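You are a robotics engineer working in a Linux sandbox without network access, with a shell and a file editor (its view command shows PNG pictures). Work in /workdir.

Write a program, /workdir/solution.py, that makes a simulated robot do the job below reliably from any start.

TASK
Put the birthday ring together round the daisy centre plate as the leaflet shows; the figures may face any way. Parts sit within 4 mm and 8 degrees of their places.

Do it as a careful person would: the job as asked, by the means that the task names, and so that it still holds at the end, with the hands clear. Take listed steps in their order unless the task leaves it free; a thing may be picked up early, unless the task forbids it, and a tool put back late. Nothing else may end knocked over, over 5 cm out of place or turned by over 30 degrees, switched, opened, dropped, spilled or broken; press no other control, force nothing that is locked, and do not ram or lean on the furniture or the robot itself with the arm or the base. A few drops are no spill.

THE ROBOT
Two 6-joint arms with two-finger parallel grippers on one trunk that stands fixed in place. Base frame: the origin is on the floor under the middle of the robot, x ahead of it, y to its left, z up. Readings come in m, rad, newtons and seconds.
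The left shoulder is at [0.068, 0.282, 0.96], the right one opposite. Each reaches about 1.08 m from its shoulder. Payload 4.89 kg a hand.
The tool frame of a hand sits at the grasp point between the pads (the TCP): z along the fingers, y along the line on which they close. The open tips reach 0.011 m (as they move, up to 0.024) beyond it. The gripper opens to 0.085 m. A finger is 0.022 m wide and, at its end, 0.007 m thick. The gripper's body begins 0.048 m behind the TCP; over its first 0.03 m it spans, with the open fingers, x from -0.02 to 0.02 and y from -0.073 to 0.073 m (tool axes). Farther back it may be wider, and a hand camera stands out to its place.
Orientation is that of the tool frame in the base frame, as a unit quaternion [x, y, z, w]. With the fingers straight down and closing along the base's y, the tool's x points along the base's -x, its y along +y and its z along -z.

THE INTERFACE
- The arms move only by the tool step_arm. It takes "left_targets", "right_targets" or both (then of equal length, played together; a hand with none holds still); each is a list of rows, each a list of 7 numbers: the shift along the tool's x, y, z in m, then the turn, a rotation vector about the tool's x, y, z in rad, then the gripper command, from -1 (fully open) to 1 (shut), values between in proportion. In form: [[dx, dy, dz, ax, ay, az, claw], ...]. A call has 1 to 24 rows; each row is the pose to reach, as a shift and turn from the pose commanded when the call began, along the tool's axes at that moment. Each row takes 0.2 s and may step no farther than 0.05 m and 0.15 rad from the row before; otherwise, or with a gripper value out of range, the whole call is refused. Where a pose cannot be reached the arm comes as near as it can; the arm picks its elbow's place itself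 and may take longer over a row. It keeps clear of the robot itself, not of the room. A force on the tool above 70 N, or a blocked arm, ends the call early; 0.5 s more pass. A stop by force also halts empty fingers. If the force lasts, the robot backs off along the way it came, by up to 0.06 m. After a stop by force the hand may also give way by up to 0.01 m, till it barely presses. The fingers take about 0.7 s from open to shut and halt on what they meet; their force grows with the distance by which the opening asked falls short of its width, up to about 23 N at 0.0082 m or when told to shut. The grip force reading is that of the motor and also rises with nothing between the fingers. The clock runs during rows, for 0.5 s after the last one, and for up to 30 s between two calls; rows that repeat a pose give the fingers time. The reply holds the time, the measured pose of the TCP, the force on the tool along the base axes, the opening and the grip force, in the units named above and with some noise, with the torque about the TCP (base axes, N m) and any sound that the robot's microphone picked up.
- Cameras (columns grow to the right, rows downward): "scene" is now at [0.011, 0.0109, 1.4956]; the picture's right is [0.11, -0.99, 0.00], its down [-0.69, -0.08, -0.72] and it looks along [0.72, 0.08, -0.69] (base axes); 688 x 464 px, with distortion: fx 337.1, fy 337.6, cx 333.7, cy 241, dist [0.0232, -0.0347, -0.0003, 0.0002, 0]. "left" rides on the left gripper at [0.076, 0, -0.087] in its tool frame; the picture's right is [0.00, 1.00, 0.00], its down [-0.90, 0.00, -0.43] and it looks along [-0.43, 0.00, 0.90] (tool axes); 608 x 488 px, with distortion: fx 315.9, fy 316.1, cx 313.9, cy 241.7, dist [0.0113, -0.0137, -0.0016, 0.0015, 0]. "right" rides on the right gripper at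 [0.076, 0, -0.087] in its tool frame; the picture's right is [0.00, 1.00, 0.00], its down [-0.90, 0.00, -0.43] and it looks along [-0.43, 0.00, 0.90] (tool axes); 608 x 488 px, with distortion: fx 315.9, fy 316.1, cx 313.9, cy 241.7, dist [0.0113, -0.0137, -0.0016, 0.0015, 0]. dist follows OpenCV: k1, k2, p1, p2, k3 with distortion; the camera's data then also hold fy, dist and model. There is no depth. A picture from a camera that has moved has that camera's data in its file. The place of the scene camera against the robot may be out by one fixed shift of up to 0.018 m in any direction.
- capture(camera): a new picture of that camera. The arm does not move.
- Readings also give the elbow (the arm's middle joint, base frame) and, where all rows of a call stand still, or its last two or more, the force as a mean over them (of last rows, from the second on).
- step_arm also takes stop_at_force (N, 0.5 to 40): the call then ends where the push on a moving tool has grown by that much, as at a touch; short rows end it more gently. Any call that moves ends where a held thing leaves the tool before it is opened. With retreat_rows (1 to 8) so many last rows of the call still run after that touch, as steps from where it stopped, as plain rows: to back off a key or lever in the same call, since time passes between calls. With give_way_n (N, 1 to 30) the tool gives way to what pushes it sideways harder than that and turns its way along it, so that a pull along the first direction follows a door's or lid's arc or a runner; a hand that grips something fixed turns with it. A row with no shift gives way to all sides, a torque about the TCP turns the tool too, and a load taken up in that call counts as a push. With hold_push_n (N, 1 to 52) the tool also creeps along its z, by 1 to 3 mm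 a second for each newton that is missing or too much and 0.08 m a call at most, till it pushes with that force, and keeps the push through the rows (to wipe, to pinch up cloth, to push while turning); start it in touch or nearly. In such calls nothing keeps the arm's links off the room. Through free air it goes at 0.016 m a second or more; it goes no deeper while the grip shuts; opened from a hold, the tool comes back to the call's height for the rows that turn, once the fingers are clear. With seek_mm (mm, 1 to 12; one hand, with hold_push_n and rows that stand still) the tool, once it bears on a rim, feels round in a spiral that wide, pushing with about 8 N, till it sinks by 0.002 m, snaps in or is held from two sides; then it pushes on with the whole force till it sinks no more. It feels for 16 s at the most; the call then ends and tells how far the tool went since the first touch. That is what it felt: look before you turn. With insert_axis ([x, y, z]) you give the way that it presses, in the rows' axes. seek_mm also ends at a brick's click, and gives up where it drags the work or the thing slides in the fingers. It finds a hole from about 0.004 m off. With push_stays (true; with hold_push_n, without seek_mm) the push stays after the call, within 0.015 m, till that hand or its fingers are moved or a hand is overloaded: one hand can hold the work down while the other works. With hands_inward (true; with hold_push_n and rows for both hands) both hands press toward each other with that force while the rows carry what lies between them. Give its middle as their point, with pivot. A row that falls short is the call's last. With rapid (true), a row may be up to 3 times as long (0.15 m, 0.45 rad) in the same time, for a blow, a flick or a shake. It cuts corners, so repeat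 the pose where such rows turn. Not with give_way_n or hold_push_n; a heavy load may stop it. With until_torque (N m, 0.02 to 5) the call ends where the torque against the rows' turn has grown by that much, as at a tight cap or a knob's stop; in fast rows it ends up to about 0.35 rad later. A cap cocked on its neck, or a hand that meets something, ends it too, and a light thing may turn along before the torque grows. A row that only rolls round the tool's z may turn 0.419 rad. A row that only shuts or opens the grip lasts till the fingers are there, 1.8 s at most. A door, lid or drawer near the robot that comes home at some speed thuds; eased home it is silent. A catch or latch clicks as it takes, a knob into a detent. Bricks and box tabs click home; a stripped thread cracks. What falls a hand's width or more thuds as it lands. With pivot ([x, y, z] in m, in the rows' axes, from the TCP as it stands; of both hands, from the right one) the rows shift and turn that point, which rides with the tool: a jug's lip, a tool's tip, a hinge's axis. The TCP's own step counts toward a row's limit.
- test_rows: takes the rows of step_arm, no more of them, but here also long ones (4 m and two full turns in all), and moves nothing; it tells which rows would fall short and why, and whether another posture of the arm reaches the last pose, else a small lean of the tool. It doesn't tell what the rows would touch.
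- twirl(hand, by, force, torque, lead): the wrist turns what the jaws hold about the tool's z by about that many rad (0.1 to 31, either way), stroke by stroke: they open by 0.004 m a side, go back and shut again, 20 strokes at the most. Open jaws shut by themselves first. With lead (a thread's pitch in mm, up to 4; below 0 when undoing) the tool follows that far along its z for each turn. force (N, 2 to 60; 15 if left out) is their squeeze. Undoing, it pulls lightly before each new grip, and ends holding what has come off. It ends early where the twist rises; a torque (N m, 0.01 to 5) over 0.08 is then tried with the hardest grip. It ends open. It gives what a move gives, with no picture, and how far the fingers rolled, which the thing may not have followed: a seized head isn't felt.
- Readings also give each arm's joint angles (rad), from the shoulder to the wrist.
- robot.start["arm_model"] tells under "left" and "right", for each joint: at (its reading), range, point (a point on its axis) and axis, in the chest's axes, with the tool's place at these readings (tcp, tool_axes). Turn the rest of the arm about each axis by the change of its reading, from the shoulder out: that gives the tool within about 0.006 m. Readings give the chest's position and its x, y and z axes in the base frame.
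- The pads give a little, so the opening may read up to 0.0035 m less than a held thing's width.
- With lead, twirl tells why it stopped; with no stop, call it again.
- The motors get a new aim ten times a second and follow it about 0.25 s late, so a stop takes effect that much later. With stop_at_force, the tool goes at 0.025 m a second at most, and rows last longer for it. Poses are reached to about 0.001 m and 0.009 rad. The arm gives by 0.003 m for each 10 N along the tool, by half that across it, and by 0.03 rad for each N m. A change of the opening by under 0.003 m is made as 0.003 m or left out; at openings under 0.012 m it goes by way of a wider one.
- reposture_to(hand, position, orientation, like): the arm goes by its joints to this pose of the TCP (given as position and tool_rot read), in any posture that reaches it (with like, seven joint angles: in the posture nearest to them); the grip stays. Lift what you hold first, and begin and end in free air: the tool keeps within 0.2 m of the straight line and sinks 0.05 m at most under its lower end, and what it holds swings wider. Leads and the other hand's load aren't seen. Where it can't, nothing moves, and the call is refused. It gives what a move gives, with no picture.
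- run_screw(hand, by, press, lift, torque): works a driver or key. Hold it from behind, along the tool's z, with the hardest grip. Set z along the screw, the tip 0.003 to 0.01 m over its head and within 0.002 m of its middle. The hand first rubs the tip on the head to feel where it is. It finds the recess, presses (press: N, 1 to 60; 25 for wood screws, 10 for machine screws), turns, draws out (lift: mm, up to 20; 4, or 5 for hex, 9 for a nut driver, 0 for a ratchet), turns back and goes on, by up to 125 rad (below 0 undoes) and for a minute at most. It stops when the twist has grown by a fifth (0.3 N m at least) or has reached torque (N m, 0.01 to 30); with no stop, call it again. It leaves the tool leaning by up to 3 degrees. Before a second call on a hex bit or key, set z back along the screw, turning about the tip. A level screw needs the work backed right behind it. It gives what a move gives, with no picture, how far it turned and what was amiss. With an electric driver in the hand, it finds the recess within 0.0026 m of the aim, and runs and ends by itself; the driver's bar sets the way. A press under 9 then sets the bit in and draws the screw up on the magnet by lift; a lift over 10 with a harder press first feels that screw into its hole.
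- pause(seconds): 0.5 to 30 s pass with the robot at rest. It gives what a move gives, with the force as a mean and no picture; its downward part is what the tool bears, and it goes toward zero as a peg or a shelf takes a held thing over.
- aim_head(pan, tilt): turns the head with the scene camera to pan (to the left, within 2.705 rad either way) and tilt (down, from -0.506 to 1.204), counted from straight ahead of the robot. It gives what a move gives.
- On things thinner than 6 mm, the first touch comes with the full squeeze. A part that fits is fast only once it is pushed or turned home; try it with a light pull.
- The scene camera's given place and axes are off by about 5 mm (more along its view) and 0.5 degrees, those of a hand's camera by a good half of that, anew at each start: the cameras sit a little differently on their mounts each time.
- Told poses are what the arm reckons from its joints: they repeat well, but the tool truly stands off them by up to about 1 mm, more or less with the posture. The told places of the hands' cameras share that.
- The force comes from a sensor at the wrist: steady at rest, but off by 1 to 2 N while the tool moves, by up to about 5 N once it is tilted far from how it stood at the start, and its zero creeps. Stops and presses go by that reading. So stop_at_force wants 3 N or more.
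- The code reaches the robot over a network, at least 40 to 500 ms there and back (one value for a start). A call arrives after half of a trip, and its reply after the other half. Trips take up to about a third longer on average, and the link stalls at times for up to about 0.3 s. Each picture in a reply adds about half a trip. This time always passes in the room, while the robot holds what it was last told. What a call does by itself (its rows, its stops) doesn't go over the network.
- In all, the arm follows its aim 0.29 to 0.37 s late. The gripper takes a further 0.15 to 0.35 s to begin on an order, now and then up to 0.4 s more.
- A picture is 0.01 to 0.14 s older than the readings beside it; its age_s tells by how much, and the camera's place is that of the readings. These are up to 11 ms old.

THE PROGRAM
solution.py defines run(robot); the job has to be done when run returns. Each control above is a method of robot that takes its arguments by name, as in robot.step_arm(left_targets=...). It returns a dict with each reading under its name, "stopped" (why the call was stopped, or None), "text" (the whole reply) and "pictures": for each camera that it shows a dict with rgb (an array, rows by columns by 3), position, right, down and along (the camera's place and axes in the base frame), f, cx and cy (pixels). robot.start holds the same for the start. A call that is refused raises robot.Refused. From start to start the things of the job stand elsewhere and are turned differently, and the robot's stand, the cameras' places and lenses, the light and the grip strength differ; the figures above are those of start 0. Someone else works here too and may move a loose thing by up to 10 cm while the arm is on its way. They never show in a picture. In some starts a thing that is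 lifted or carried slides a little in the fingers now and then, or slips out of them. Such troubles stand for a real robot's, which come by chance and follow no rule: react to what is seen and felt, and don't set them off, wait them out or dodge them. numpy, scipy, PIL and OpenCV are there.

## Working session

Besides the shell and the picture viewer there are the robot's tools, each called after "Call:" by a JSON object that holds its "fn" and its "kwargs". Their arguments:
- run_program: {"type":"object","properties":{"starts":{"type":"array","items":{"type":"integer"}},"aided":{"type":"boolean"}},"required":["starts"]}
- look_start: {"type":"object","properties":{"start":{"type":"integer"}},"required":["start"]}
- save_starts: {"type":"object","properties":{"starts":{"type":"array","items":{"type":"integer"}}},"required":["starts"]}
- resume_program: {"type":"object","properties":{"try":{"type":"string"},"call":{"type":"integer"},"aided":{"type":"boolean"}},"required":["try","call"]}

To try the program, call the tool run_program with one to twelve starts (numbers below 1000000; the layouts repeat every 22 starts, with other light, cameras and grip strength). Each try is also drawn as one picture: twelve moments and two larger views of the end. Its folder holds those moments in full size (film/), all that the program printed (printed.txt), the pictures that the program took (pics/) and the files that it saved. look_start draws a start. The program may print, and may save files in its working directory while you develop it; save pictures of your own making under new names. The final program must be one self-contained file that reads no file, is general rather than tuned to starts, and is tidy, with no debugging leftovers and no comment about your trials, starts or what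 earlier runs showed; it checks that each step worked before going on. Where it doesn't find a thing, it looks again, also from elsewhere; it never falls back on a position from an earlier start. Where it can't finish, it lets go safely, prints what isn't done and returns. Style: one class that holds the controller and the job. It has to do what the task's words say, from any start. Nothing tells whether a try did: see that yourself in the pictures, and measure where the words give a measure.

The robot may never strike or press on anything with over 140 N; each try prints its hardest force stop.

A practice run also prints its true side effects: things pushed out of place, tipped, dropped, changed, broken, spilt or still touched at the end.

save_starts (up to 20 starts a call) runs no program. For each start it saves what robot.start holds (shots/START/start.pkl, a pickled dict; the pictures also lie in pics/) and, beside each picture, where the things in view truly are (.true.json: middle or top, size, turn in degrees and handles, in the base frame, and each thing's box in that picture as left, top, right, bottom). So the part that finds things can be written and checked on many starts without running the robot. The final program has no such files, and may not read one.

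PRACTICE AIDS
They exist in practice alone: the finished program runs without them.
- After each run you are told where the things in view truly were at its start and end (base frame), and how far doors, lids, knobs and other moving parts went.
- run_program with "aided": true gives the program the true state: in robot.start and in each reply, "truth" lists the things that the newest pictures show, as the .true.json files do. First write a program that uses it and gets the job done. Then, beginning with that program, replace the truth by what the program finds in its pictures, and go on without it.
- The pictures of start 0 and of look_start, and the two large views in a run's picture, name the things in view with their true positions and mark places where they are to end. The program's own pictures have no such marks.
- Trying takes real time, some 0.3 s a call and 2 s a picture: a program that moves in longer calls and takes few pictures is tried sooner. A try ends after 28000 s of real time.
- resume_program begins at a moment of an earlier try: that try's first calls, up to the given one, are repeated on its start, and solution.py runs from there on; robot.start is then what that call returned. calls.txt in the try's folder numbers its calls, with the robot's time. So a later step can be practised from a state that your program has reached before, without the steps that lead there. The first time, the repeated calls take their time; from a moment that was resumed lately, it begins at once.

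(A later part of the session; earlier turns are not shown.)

```bash
cd /workdir/w; wc -l src/*.py; cat src/10_head.py src/20_shapes.py src/30_vision.py
```

```text
    51 src/10_head.py
   267 src/20_shapes.py
   252 src/30_vision.py
   131 src/35_maps.py
    92 src/37_strays.py
   227 src/40_arm.py
   105 src/50_plan.py
   417 src/60_class.py
   455 src/70_job.py
  1997 total
"""Put the birthday ring together round the daisy centre plate.

The hand cameras survey the table and calibrate themselves on the large parts. Every part is
located by fitting its outline to the pictures, carried with a grip that is checked for reach and
clearance, lowered until it is felt to sit, and looked at again before the next one is fetched.

Lengths are in metres and angles in radians; only the drawings of shapes are in millimetres.
"""
from types import SimpleNamespace as Record

import cv2
import numpy as np
from scipy import ndimage
from scipy.spatial.transform import Rotation

MM = 0.001
UP = np.array([0.0, 0.0, 1.0])
HANDS = ('left', 'right')

# The leaflet: the pieces anticlockwise as seen from above, what each part goes onto, and the steps.
RING_ORDER = ('yellow', 'orange', 'blue', 'green')
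TAKEN_BY = {**dict.fromkeys(RING_ORDER, ('plate',)), 'holder': RING_ORDER, 'candle': ('holder',),
            'daisy': ('yellow',), 'heart': ('green',), 'fir': ('blue',), 'ladybird': ('orange',)}
PIECE_STEPS = (('yellow', 'green'), ('blue', 'orange'))
STEPS = (*PIECE_STEPS, ('holder',), ('daisy', 'heart'), ('fir', 'ladybird'), ('candle',))


def unit(v):
    return v / np.maximum(np.linalg.norm(v, axis=-1, keepdims=True), 1e-12)


def wrap(angle):
    return (angle + np.pi) % (2 * np.pi) - np.pi


def turn(axis, angle):
    """Rotation matrices about the axis 'x', 'y' or 'z', one for each angle."""
    vectors = np.multiply.outer(angle, np.eye(3)['xyz'.index(axis)])
    return Rotation.from_rotvec(vectors.reshape(-1, 3)).as_matrix().reshape(np.shape(angle) + (3, 3))


def heading(axes):
    """Turn about the vertical of a thing that stands upright."""
    return np.arctan2(axes[1, 0], axes[0, 0])


def grid(*ranges):
    """All combinations of the given values, one to a row."""
    return np.stack(np.meshgrid(*ranges, indexing='ij'), -1).reshape(-1, len(ranges))


# ------------------------------------------------------------------------------------- shapes
# A loft is a pair of matching outlines, anticlockwise about the way from the first to the second.

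def arc(radius, start, end, count):
    angles = np.linspace(start, end, count)
    return radius * np.c_[np.cos(angles), np.sin(angles)]


def circle(radius, centre=(0, 0), count=32):
    return arc(radius, 0, 2 * np.pi, count + 1)[:-1] + centre


def level(outline, z):
    return np.c_[outline, np.full(len(outline), z)] * MM


def prism(outline, bottom, top):
    return level(outline, bottom), level(outline, top)


def cone(low_radius, bottom, high_radius, top):
    return level(circle(low_radius), bottom), level(circle(high_radius), top)


def slab(outline, thickness=8.0):
    """An upright flat piece whose outline is drawn in x and z."""
    return tuple(face @ turn('x', np.pi / 2).T for face in prism(outline, -thickness / 2, thickness / 2))


def box(x0, x1, y0, y1, bottom, top):
    return prism([(x0, y0), (x1, y0), (x1, y1), (x0, y1)], bottom, top)


def face_normals(loft):
    low, high = loft
    sides = unit(np.cross(np.roll(low, -1, 0) - low, high - low))
    return sides, unit(high.mean(0) - low.mean(0))


def half_spaces(lofts):
    """Faces of convex lofts as rows (normal, offset); the first two of each are its caps."""
    solids = []
    for low, high in lofts:
        sides, axis = face_normals((low, high))
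        solids.append(np.vstack([[*-axis, -axis @ low[0]], [*axis, axis @ high[0]],
                                 np.c_[sides, (sides * low).sum(1)]]))
    most = max(map(len, solids))
    return np.array([np.pad(faces, ((0, most - len(faces)), (0, 0)), 'edge') for faces in solids])


def depth_outside(solids, points):
    """How far each point lies outside each convex solid; negative within."""
    return np.stack([(points @ faces[:, :3].T - faces[:, 3]).max(1) for faces in solids], 1)


def rim_samples(rim, sides, cap, step):
    """Rows (point, tangent, normal, normal, is_crease) spread evenly round a closed outline."""
    spans = np.roll(rim, -1, 0) - rim
    lengths = np.linalg.norm(spans, axis=1)
    ends = np.cumsum(lengths)
    along = np.arange(min(step, ends[-1]) / 2, ends[-1], step)
    i = np.searchsorted(ends, along)
    points = rim[i] + spans[i] * (1 - (ends[i] - along) / lengths[i])[:, None]
    return np.c_[points, unit(spans[i]), sides[i], np.tile(cap, (len(i), 1)), np.ones(len(i))]


def loft_samples(loft, step):
    """Samples of every edge of a loft, in the form that rim_samples gives."""
    low, high = loft
    sides, axis = face_normals(loft)
    before = np.roll(sides, 1, 0)
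    count = int(np.linalg.norm(high[0] - low[0]) / step)
    rows = [rim_samples(low, sides, -axis, step), rim_samples(high, sides, axis, step)]
    for share in (np.arange(count) + 0.5) / max(count, 1):
        rows.append(np.c_[low + share * (high - low), unit(high - low), before, sides,
                          (before * sides).sum(1) < 0.8])
    return np.vstack(rows)


def make_shape(patches, level_mm, plain=(), outer=None, marks=(), hollows=(), step=2.0, folds=1, smooth=False):
    """Describe a part for the cameras and for the planner.

    patches gives its convex lofts by colour; it is sought by the first colour at the height
    level_mm. plain are lofts of no telling colour and hollows are free of the colours. outer stands
    in for the lofts' edges, marks are outlines on level faces, and folds tells how often the shape
    repeats in a full turn (0 for a round one). A smooth shape shows no edges but its outline.
    """
    lofts = [loft for patch in patches.values() for loft in patch] + list(plain)
    solids = half_spaces(lofts)
    rows = [rim_samples(mark, np.tile(UP, (len(mark), 1)), UP, step * MM) for mark in marks]
    if outer is not None:
        rows.append(loft_samples(outer, step * MM))
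    else:
        for i, loft in enumerate(lofts):
            samples = loft_samples(loft, step * MM)
            others = np.delete(depth_outside(solids, samples[:, :3]), i, 1)
            rows.append(samples[(others > 0.2 * MM).all(1)])
    corners = [np.vstack(loft) for loft in lofts]
    points = np.vstack(corners)
    shape = Record(level=level_mm * MM, folds=folds, edges=np.vstack(rows), solids=solids, corners=corners,
                   points=points, height=points[:, 2].max(), radius=np.linalg.norm(points[:, :2], axis=1).max(),
                   colour=next(iter(patches)), hollows=half_spaces(hollows) if hollows else None, patches={})
    shape.edges[:, 12] *= not smooth
    across = np.arange(-shape.radius, shape.radius, max(shape.radius / 10, 2 * MM))
    probes = grid(across, across, np.arange(shape.level % (3 * MM), shape.height, 3 * MM))
    for colour, patch in patches.items():
        rest = [loft for loft in lofts if not any(loft is own for own in patch)]
        own = Record(solids=half_spaces(patch), rest=half_spaces(rest) if rest else None)
        inside = probes[within(shape, own.solids, probes, 0.4 * MM)]
        own.probes = inside[np.linspace(0, len(inside) - 1, 80).astype(int)]
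        shape.patches[colour] = own
    return shape


def within(shape, solids, points, depth):
    """Which points lie so deep in the shape's given solids and outside its hollows."""
    inside = (depth_outside(solids, points) < -depth).any(1)
    return inside if shape.hollows is None else inside & (depth_outside(shape.hollows, points) > depth).all(1)


RING_INNER, RING_MIDDLE, RING_OUTER, RING_HEIGHT = 65.2, 90.0, 114.7, 20.0
HOLE_ANGLE, HOLE_RADIUS, HOLE_FLOOR, CUP_FLOOR = np.pi / 8, 8.35, 7.0, 5.0
RACK_HOLES, RACK_FLOOR = grid([-60, 0, 60], [-79.5, -26.5, 26.5, 79.5]), 4.0


def hole_centre(side):
    """Centre of a piece's hole for a holder (side -1) or a figure (side 1), in mm."""
    return RING_MIDDLE * np.array([np.cos(HOLE_ANGLE) - 1, side * np.sin(HOLE_ANGLE)])


def piece_shape(colour):
    """A quarter of the ring; its origin is under its middle and x points outward."""
    origin = np.array([RING_MIDDLE, 0])
    inner_end, outer_end = (np.pi / 4 - 0.88 / r for r in (RING_INNER, RING_OUTER))
    notch = np.array([(80.6, 10.3), (80.6, -10.3)])
    neck = 5.26 / RING_INNER
    outline = np.vstack([arc(RING_OUTER, -outer_end, outer_end, 37), arc(RING_INNER, inner_end, neck, 13),
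                         notch, arc(RING_INNER, -neck, -inner_end, 13)]) - origin
    outside, inside = arc(RING_OUTER, -outer_end, outer_end, 9), arc(RING_INNER, -inner_end, inner_end, 9)
    sectors = [prism(np.array([outside[i], outside[i + 1], inside[i + 1], inside[i]]) - origin, 0, RING_HEIGHT)
               for i in range(8)]
    holes = [circle(HOLE_RADIUS, hole_centre(side)) for side in (-1, 1)]
    slot = np.array([(64, -5), *notch[::-1], (64, 5)]) - origin
    return make_shape({colour: sectors}, RING_HEIGHT - 0.5, outer=prism(outline, 0, RING_HEIGHT), step=3.5,
                      marks=[level(hole, RING_HEIGHT) for hole in holes],
                      hollows=[prism(gap, 0, 2 * RING_HEIGHT) for gap in (*holes, slot)])


def plate_shape():
    tenon = prism([(64.9, -4.3), (79.6, -8.9), (79.6, 8.9), (64.9, 4.3)], 0, RING_HEIGHT)
    tenons = [tuple(face @ axes.T for face in tenon) for axes in turn('z', np.arange(4) * np.pi / 2)]
    off_petal = wrap(np.arange(128) * np.pi / 8) / 8
    petals = 31 * np.cos(off_petal) + np.sqrt(np.maximum(11.4 ** 2 - (31 * np.sin(off_petal)) ** 2, 0))
    flower = circle(1, count=128) * petals[:, None]
    return make_shape({'wood': [prism(circle(64.2, count=72), 0, 8), *tenons]}, 7.5, step=3.0, folds=4,
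                      marks=[level(circle(13.8), 8.8), level(flower, 8.8)], hollows=[prism(circle(42), 0, 16)])


def rack_shape():
    holes = [circle(9, centre) for centre in RACK_HOLES]
    return make_shape({'brown': [box(-85, 85, -105, 105, 0, 14.2)]}, 13.5, step=4.0, folds=2,
                      marks=[level(hole, 14.2) for hole in holes[4:8]], hollows=[prism(hole, 0, 28) for hole in holes])


def make_shapes():
    peg = cone(7.8, 0, 7.8, 21)
    holder = [cone(14, 13, 14, 14), cone(7.8, 14, 7.8, 22.8), cone(7.8, 22.8, 6.6, 23.8)]
    skirts = [cone(13.5, 30.6, 7, 42), cone(10.7, 40.3, 4.7, 49.5), cone(8.1, 47.3, 0.5, 61.5)]
    heart = [slab(circle(9, (-7.6, 39))), slab(circle(9, (7.6, 39))),
             slab([(0, 20), (15, 33.9), (0, 43.5), (-15, 33.9)])]
    daisy = [slab(circle(6.1, centre + (0, 35.8), 20)) for centre in arc(10.8, np.pi / 2, 13 * np.pi / 6, 6)]
    shapes = {colour: piece_shape(colour) for colour in RING_ORDER}
    shapes.update(
        plate=plate_shape(), rack=rack_shape(),
        holder=make_shape({'brass': holder}, 13.5, [cone(7.8, 0, 7.8, 13)], folds=0),
        candle=make_shape({'cream': [cone(6, 0.2, 6, 65.5), cone(5.7, 65.5, 0.9, 70)]}, 45, [cone(0.8, 70, 0.8, 74.5)],
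                          step=1.5, folds=0, smooth=True),
        fir=make_shape({'green': skirts}, 36, [peg, cone(9.2, 20.4, 9.2, 30.6)], folds=0),
        heart=make_shape({'pink': heart, 'beech': [peg]}, 37, folds=2),
        daisy=make_shape({'beech': [peg], 'pale': daisy}, 3.5, [slab(circle(8, (0, 35.8)))], folds=2),
        ladybird=make_shape({'red': [slab(circle(14.5, (0, 35.6)))], 'beech': [peg]}, 35,
                            [slab(circle(7.5, (0, 51)))], folds=2))
    return shapes


SHAPES = make_shapes()


def make_thing(kind, position, axes):
    """A part in a pose; host is the part of the ring that it sits on, and mark how sure its finding is."""
    return Record(kind=kind, shape=SHAPES[kind], position=np.array(position, float), axes=np.array(axes, float),
                  host=None, mark=0.0)


def is_small(thing):
    return thing.shape.radius < 0.03


def is_upright(thing):
    return thing.axes[2, 2] > 0.99


def in_base(thing, points):
    return points @ thing.axes.T + thing.position


def middle(thing):
    return in_base(thing, UP * thing.shape.height / 2)


def top(thing):
    return in_base(thing, thing.shape.points)[:, 2].max()


def leaning(yaw, lean, spin):
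    """Axes of a part that is spun about its own axis and then leans toward the bearing yaw."""
    return turn('z', yaw) @ turn('y', lean) @ turn('z', spin)


def attitude(thing):
    """The part's yaw, lean and spin; a flat figure's spin is rounded so that it leans on its edge or its face."""
    x, y, z = thing.axes[:, 2]
    yaw, lean = np.arctan2(y, x), np.arctan2(np.hypot(x, y), z)
    spin = heading(leaning(yaw, lean, 0).T @ thing.axes)
    return yaw, lean, np.round(spin / (np.pi / 2)) * np.pi / 2 if thing.shape.folds else spin


def resting(kind, place, axes):
    """A part with these axes whose middle is over the place and whose lowest point is at its height."""
    thing = make_thing(kind, place, axes)
    thing.position -= (*(middle(thing) - place)[:2], (thing.shape.points @ axes[2]).min())
    return thing


def seat(kind, host):
    """A part of this kind where it belongs on its host; a plate's x points at the yellow piece."""
    axes = host.axes
    if kind in RING_ORDER:
        axes = axes @ turn('z', RING_ORDER.index(kind) * np.pi / 2)
        return make_thing(kind, host.position + axes[:, 0] * RING_MIDDLE * MM, axes)
    place = (0, 0, CUP_FLOOR) if kind == 'candle' else (*hole_centre(-1 if kind == 'holder' else 1), HOLE_FLOOR)
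    return make_thing(kind, in_base(host, np.array(place) * MM), axes)


def quarter_turns(plate):
    return [make_thing('plate', plate.position, plate.axes @ axes) for axes in turn('z', np.arange(4) * np.pi / 2)]


def sits(thing, host):
    """Whether the part is in its place on the host."""
    place = seat(thing.kind, host)
    turned = abs(heading(place.axes.T @ thing.axes)) if thing.kind in RING_ORDER else 0
    return np.linalg.norm(thing.position - place.position) < 3.2 * MM and turned < np.radians(5) and is_upright(thing)


def rests_on(thing, other):
    return thing.host is not None and (thing.host is other or rests_on(thing.host, other))


def clash(thing, other):
    """Whether two parts would take up the same room."""
    if other is thing.host or other.kind == 'rack' and is_small(thing):
        return False
    core = in_base(thing, thing.shape.patches[thing.shape.colour].probes)
    return within(other.shape, other.shape.solids, (core - other.position) @ other.axes, 0).mean() > 0.25


# ------------------------------------------------------------------------------------- pictures

# Ranges of hue in degrees, of saturation and of brightness against the table; brass and wax also glare.
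ANY = (-999, 999)
COLOURS = {
    'yellow': [((38, 68), (0.42, 2), (0.7, 9))],
    'orange': [((15, 34), (0.42, 2), (1.1, 9)), ((15, 32), (0.7, 2), (0.6, 9))],
    'blue': [((205, 240), (0.25, 2), (0.3, 9))],
    'green': [((92, 150), (0.18, 2), (0.2, 9))],
    'pink': [((-50, -6), (0.15, 0.65), (0.45, 9))],
    'red': [((-10, 13), (0.38, 2), (0.25, 9))],
    'brown': [((14, 29), (0.25, 0.6), (0.3, 1.15))],
    'wood': [((28, 75), (0.1, 0.6), (0.8, 9))],
    'beech': [((22, 46), (0.28, 0.8), (0.25, 1.9))],
    'cream': [((33, 70), (0.12, 0.45), (0.55, 9)), (ANY, (-1, 0.2), (1.08, 9))],
    'tinted': [(ANY, (0.17, 2), (0.25, 9))],
    'pale': [(ANY, (-1, 0.33), (0.5, 9))],
    'brass': [((28, 66), (0.5, 2), (0.25, 9)), (ANY, (-1, 0.5), (1.35, 9))],
}
# The ranges that hold instead where the picture is burnt out.
BURNT_COLOURS = {
    'yellow': [((43, 68), (0.25, 2), ANY)],
    'orange': [((15, 46), (0.3, 2), ANY)],
    'pink': [((-70, -3), (0.08, 0.65), ANY)],
    'wood': [((28, 75), (0.06, 0.5), ANY)],
    'cream': [((33, 70), (0.08, 0.45), ANY), (ANY, (-1, 0.2), (1.08, 9))],
    'brass': [((28, 66), (0.35, 2), ANY), (ANY, (-1, 0.5), (1.1, 9))],
}
PROFILE_STEP = 0.5      # pixels between the samples of a search line across an edge
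FAINTEST_EDGE = 4.0     # grey levels per pixel


def project(view, points):
    """Pixels at which the view shows base-frame points."""
    q = (points - view.position) @ view.axes
    depth = np.maximum(q[..., 2], 1e-3)
    x, y = q[..., 0] / depth, q[..., 1] / depth
    k1, k2, p1, p2, k3 = view.distortion
    r2 = np.minimum(x * x + y * y, 2.0)
    gain = 1 + r2 * (k1 + r2 * (k2 + r2 * k3))
    x, y = np.clip(x, -3, 3), np.clip(y, -3, 3)
    bent = np.stack([x * gain + 2 * p1 * x * y + p2 * (r2 + 2 * x * x),
                     y * gain + 2 * p2 * x * y + p1 * (r2 + 2 * y * y)], -1)
    return bent * view.focal + view.centre


def sample(image, pixels):
    """Values of an image at any array of pixels; zero outside it."""
    count = pixels.size // 2
    where = np.zeros((count // 512 + 1, 512, 2), np.float32)
    where.reshape(-1, 2)[:count] = pixels.reshape(-1, 2)
    values = cv2.remap(image, where, None, cv2.INTER_LINEAR).reshape(-1, *image.shape[2:])
    return values[:count].reshape(pixels.shape[:-1] + image.shape[2:])


def silhouette(view, clouds, margin):
    """Mask of what the convex point clouds cover in the view, widened by so many pixels."""
    mask = np.zeros(view.rgb.shape[:2], np.uint8)
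    for cloud in clouds:
        ahead = cloud[(cloud - view.position) @ view.axes[:, 2] > 0.01]
        if len(ahead) > 2:
            cv2.fillConvexPoly(mask, cv2.convexHull(np.round(project(view, ahead)).astype(np.int32)), 1)
    return cv2.dilate(mask, cv2.getStructuringElement(cv2.MORPH_ELLIPSE, (2 * margin + 1,) * 2)) > 0


def in_ranges(view, choices):
    """How well each pixel lies in any of the sets of ranges, from 0 to 1."""
    return np.max([np.prod([np.clip(np.minimum(channel - low, high - channel) / soft + 0.5, 0, 1)
                            for channel, (low, high), soft in zip(view.hsv, ranges, (6, 0.1, 0.12))], 0)
                   for ranges in choices], 0).astype(np.float32)


def likeness(view, colour):
    """How well each pixel matches a named colour, from 0 to 1; the last two answers are kept."""
    if colour not in view.likeness:
        match = in_ranges(view, COLOURS[colour])
        if colour in BURNT_COLOURS:
            match += view.burnt * (in_ranges(view, BURNT_COLOURS[colour]) - match)
        view.likeness = dict([*view.likeness.items(), (colour, match)][-2:])
    return view.likeness[colour]


def hidden_by(thing, solids, eye, points, margin, inset=0.4 * MM):
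    """Which points these solids of the thing hide from the eye, with sides out by the margin, caps in by the inset."""
    eye, points = (eye - thing.position) @ thing.axes, (points - thing.position) @ thing.axes
    rays = points - eye
    centre = UP * thing.shape.height / 2
    nearest = eye + rays * np.clip(rays @ (centre - eye) / (rays * rays).sum(1), 0, 1)[:, None]
    near = np.linalg.norm(nearest - centre, axis=1) < np.hypot(thing.shape.radius, centre[2]) + 3 * MM
    hidden = np.zeros(len(points), bool)
    if near.any():
        room = solids[..., 3] - solids[..., :3] @ eye + np.where(np.arange(solids.shape[1]) < 2, -inset, margin)
        rate = np.einsum('sfk,nk->nsf', solids[..., :3], rays[near])
        time = room / np.where(np.abs(rate) < 1e-12, 1e-12, rate)
        enter, leave = np.where(rate <= -1e-12, time, 0).max(-1), np.where(rate > -1e-12, time, 1).min(-1)
        hidden[near] = (np.maximum(enter, 0) < np.minimum(leave, 1)).any(1)
    return hidden


def in_sight(view, points, blockers):
    """Which points show in the view, clear of the gripper and of the blocking things."""
    seen = sample(view.free, project(view, points)) > 0.99
    for blocker in blockers:
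        seen[seen] = ~hidden_by(blocker, blocker.shape.solids, view.position, points[seen], MM, 2 * MM)
    return seen


def share_of(matches, telling):
    """The share of samples that match; a miss counts only as much as the picture tells there."""
    return np.sum(matches) / max(np.maximum(matches, telling).sum(), 1)


def colour_share(thing, views, others):
    """The share of the thing's worst matching patch that has its colour; patches that hardly show are left out."""
    shares = []
    for colour, patch in thing.shape.patches.items():
        values, weights, probes = [], [], in_base(thing, patch.probes)
        for view in views:
            seen = in_sight(view, probes, others)
            if patch.rest is not None:
                seen[seen] = ~hidden_by(thing, patch.rest, view.position, probes[seen], 0)
            pixels = project(view, probes[seen])
            values.extend(sample(likeness(view, colour), pixels))
            weights.extend(sample(view.telling, pixels))
        if len(values) >= len(probes) * len(views) / 4:
            shares.append(share_of(values, weights))
    return min(shares, default=0.0)


def scan_edges(thing, view, others, reach):
    """Search lines across the thing's visible edges, each so many pixels long to either side.

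    Gives the edge points, the pixels that each moves along its line for a metre of shift in x, y
    and z, the picture's contrast along the lines, and how much the picture tells at the points.
    """
    edges = thing.shape.edges
    toward = (view.position - thing.position) @ thing.axes - edges[:, :3]
    first, second = (toward * edges[:, 6:9]).sum(1) > 0, (toward * edges[:, 9:12]).sum(1) > 0
    edges = edges[(first != second) | (first & second & (edges[:, 12] > 0))]
    points, tangents = in_base(thing, edges[:, :3]), edges[:, 3:6] @ thing.axes.T
    side_on = np.linalg.norm(np.cross(unit(points - view.position), tangents), axis=1) > 0.25
    seen = in_sight(view, points, others) & side_on
    seen[seen] = ~hidden_by(thing, thing.shape.solids, view.position, points[seen], -0.25 * MM)
    points, tangents = points[seen], tangents[seen]
    pixels = project(view, points)
    slopes = (project(view, points[:, None] + 1e-4 * np.eye(3)) - pixels[:, None]) / 1e-4
    along = unit(np.einsum('nk,nkj->nj', tangents, slopes))
    across = along[:, ::-1] * (1, -1)
    offsets = np.arange(-reach - 2, reach + 2.01, PROFILE_STEP)
    lines = pixels[:, None] + offsets[:, None] * across[:, None]
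    colours = sum(sample(view.rgb, lines + shift * along[:, None]) for shift in (-1, 0, 1)) / 3
    change = ndimage.gaussian_filter1d(colours, 0.7 / PROFILE_STEP, axis=1, order=1) / PROFILE_STEP
    contrast = np.linalg.norm(change, axis=-1) * (sample(view.free, lines) > 0.99)
    return Record(points=points, slope=np.einsum('nkj,nj->nk', slopes, across), offsets=offsets, contrast=contrast,
                  telling=sample(view.telling, pixels))


def join_scans(scans):
    return Record(offsets=scans[0].offsets, **{name: np.concatenate([getattr(scan, name) for scan in scans])
                                               for name in ('points', 'slope', 'contrast', 'telling')})


def motion_slopes(scan, origin):
    """Pixels along each search line for a shift and for a turn about the origin."""
    return np.c_[scan.slope, np.cross(scan.points - origin, scan.slope)]


def nearest_edges(scan, expected, window):
    """Offset of the best edge near the expected offset on each line, and whether there is one."""
    g = scan.contrast
    before, after = np.roll(g, 1, 1), np.roll(g, -1, 1)
    away = (scan.offsets - np.reshape(expected, (-1, 1))) / window
    merit = g * ((g >= before) & (g > after) & (np.abs(away) <= 1) & (before > 0) & (after > 0)) * np.exp(-away ** 2)
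    best = np.arange(len(g)), merit.argmax(1)
    shift = 0.5 * (before - after)[best] / np.minimum((before - 2 * g + after)[best], -1e-6)
    return scan.offsets[best[1]] + PROFILE_STEP * shift, (merit[best] > 0) & (g[best] > FAINTEST_EDGE)


def best_motion(scan, slopes, motions):
    """The one of the trial motions that lays the most edge points on edges of the picture."""
    strength = ndimage.gaussian_filter1d(scan.contrast / (scan.contrast + 15), 0.5 / PROFILE_STEP, axis=1)
    index = np.round((motions @ slopes.T - scan.offsets[0]) / PROFILE_STEP).astype(int)
    scores = strength[np.arange(len(slopes)), np.clip(index, 0, len(scan.offsets) - 1)].sum(1)
    return motions[scores.argmax()]


def trial_motions(shape, shift, angle):
    """Shifts and turns on the table, up to the given ones, in steps of about a millimetre."""
    steps = np.arange(-shift, shift + 1e-9, MM)
    count = 0 if shape.folds == 0 else int(np.ceil(angle * shape.radius / (1.2 * MM)))
    return grid(steps, steps, [0], [0], [0], np.linspace(-angle, angle, 2 * count + 1) * (count > 0))


def solve(slopes, offsets, spread, so_far):
    """Robust least-squares step for parameters of the given spread, already moved by so_far."""
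    scaled = slopes * spread
    pull = np.divide(so_far, spread, out=np.zeros(len(spread)), where=spread > 0)
    weights = np.ones(len(offsets))
    for softness in (1.5, 1.0, 0.6, 0.4, 0.4, 0.4):
        step = np.linalg.solve(scaled.T * weights @ scaled + np.eye(len(spread)), scaled.T * weights @ offsets - pull)
        weights = 1 / (1 + ((offsets - scaled @ step) / softness) ** 2)
    return step * spread


def displace(thing, motion):
    """Shift the thing and turn it about its middle."""
    centre = middle(thing) + motion[:3]
    thing.axes = Rotation.from_rotvec(motion[3:]).as_matrix() @ thing.axes
    thing.position = thing.position + centre - middle(thing)


def fit_edges(thing, views, others, spread, trials=None, frame=np.eye(3)):
    """Move the thing so that its edges lie on those of the pictures.

    spread gives the likely shift and turn along the axes of the frame, and trials are motions in
    that frame to choose the beginning from. Returns the share of edge points that then match and
    their number.
    """
    basis = np.kron(np.eye(2), frame)
    if trials is not None:
        scan = join_scans([scan_edges(thing, view, others, 20) for view in views])
        displace(thing, basis @ best_motion(scan, motion_slopes(scan, middle(thing)) @ basis, trials))
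    so_far = np.zeros(6)
    for window in (3.0, 2.0, 1.5):
        scan = join_scans([scan_edges(thing, view, others, 3) for view in views])
        offsets, found = nearest_edges(scan, 0, window)
        slopes = motion_slopes(scan, middle(thing)) @ basis
        step = solve(slopes[found], offsets[found], np.asarray(spread, float), so_far)
        displace(thing, basis @ step)
        so_far += step
    matched = found & (np.abs(offsets - slopes @ step) < 0.9)
    return share_of(matched, scan.telling), len(matched)


def mark_fit(thing, views, others, spread, trials):
    """Fit the thing to the views and mark it, from 0 to 1, by how well its edges and colours then match."""
    share, count = fit_edges(thing, views, others, spread, trials)
    thing.mark = share * count / (count + 10) * min(colour_share(thing, views, others) / 0.5, 1)


def views_of(thing, views, others, most):
    """The nearest views that show the thing; none unless there are two."""
    probes = in_base(thing, np.vstack([patch.probes for patch in thing.shape.patches.values()]))
    showing = [view for view in views if in_sight(view, probes, others).mean() > 0.3]
    showing.sort(key=lambda view: np.linalg.norm(view.position - thing.position))
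    return showing[:most] if len(showing) > 1 else []


def surest(things):
    return sorted(things, key=lambda thing: -thing.mark)
```

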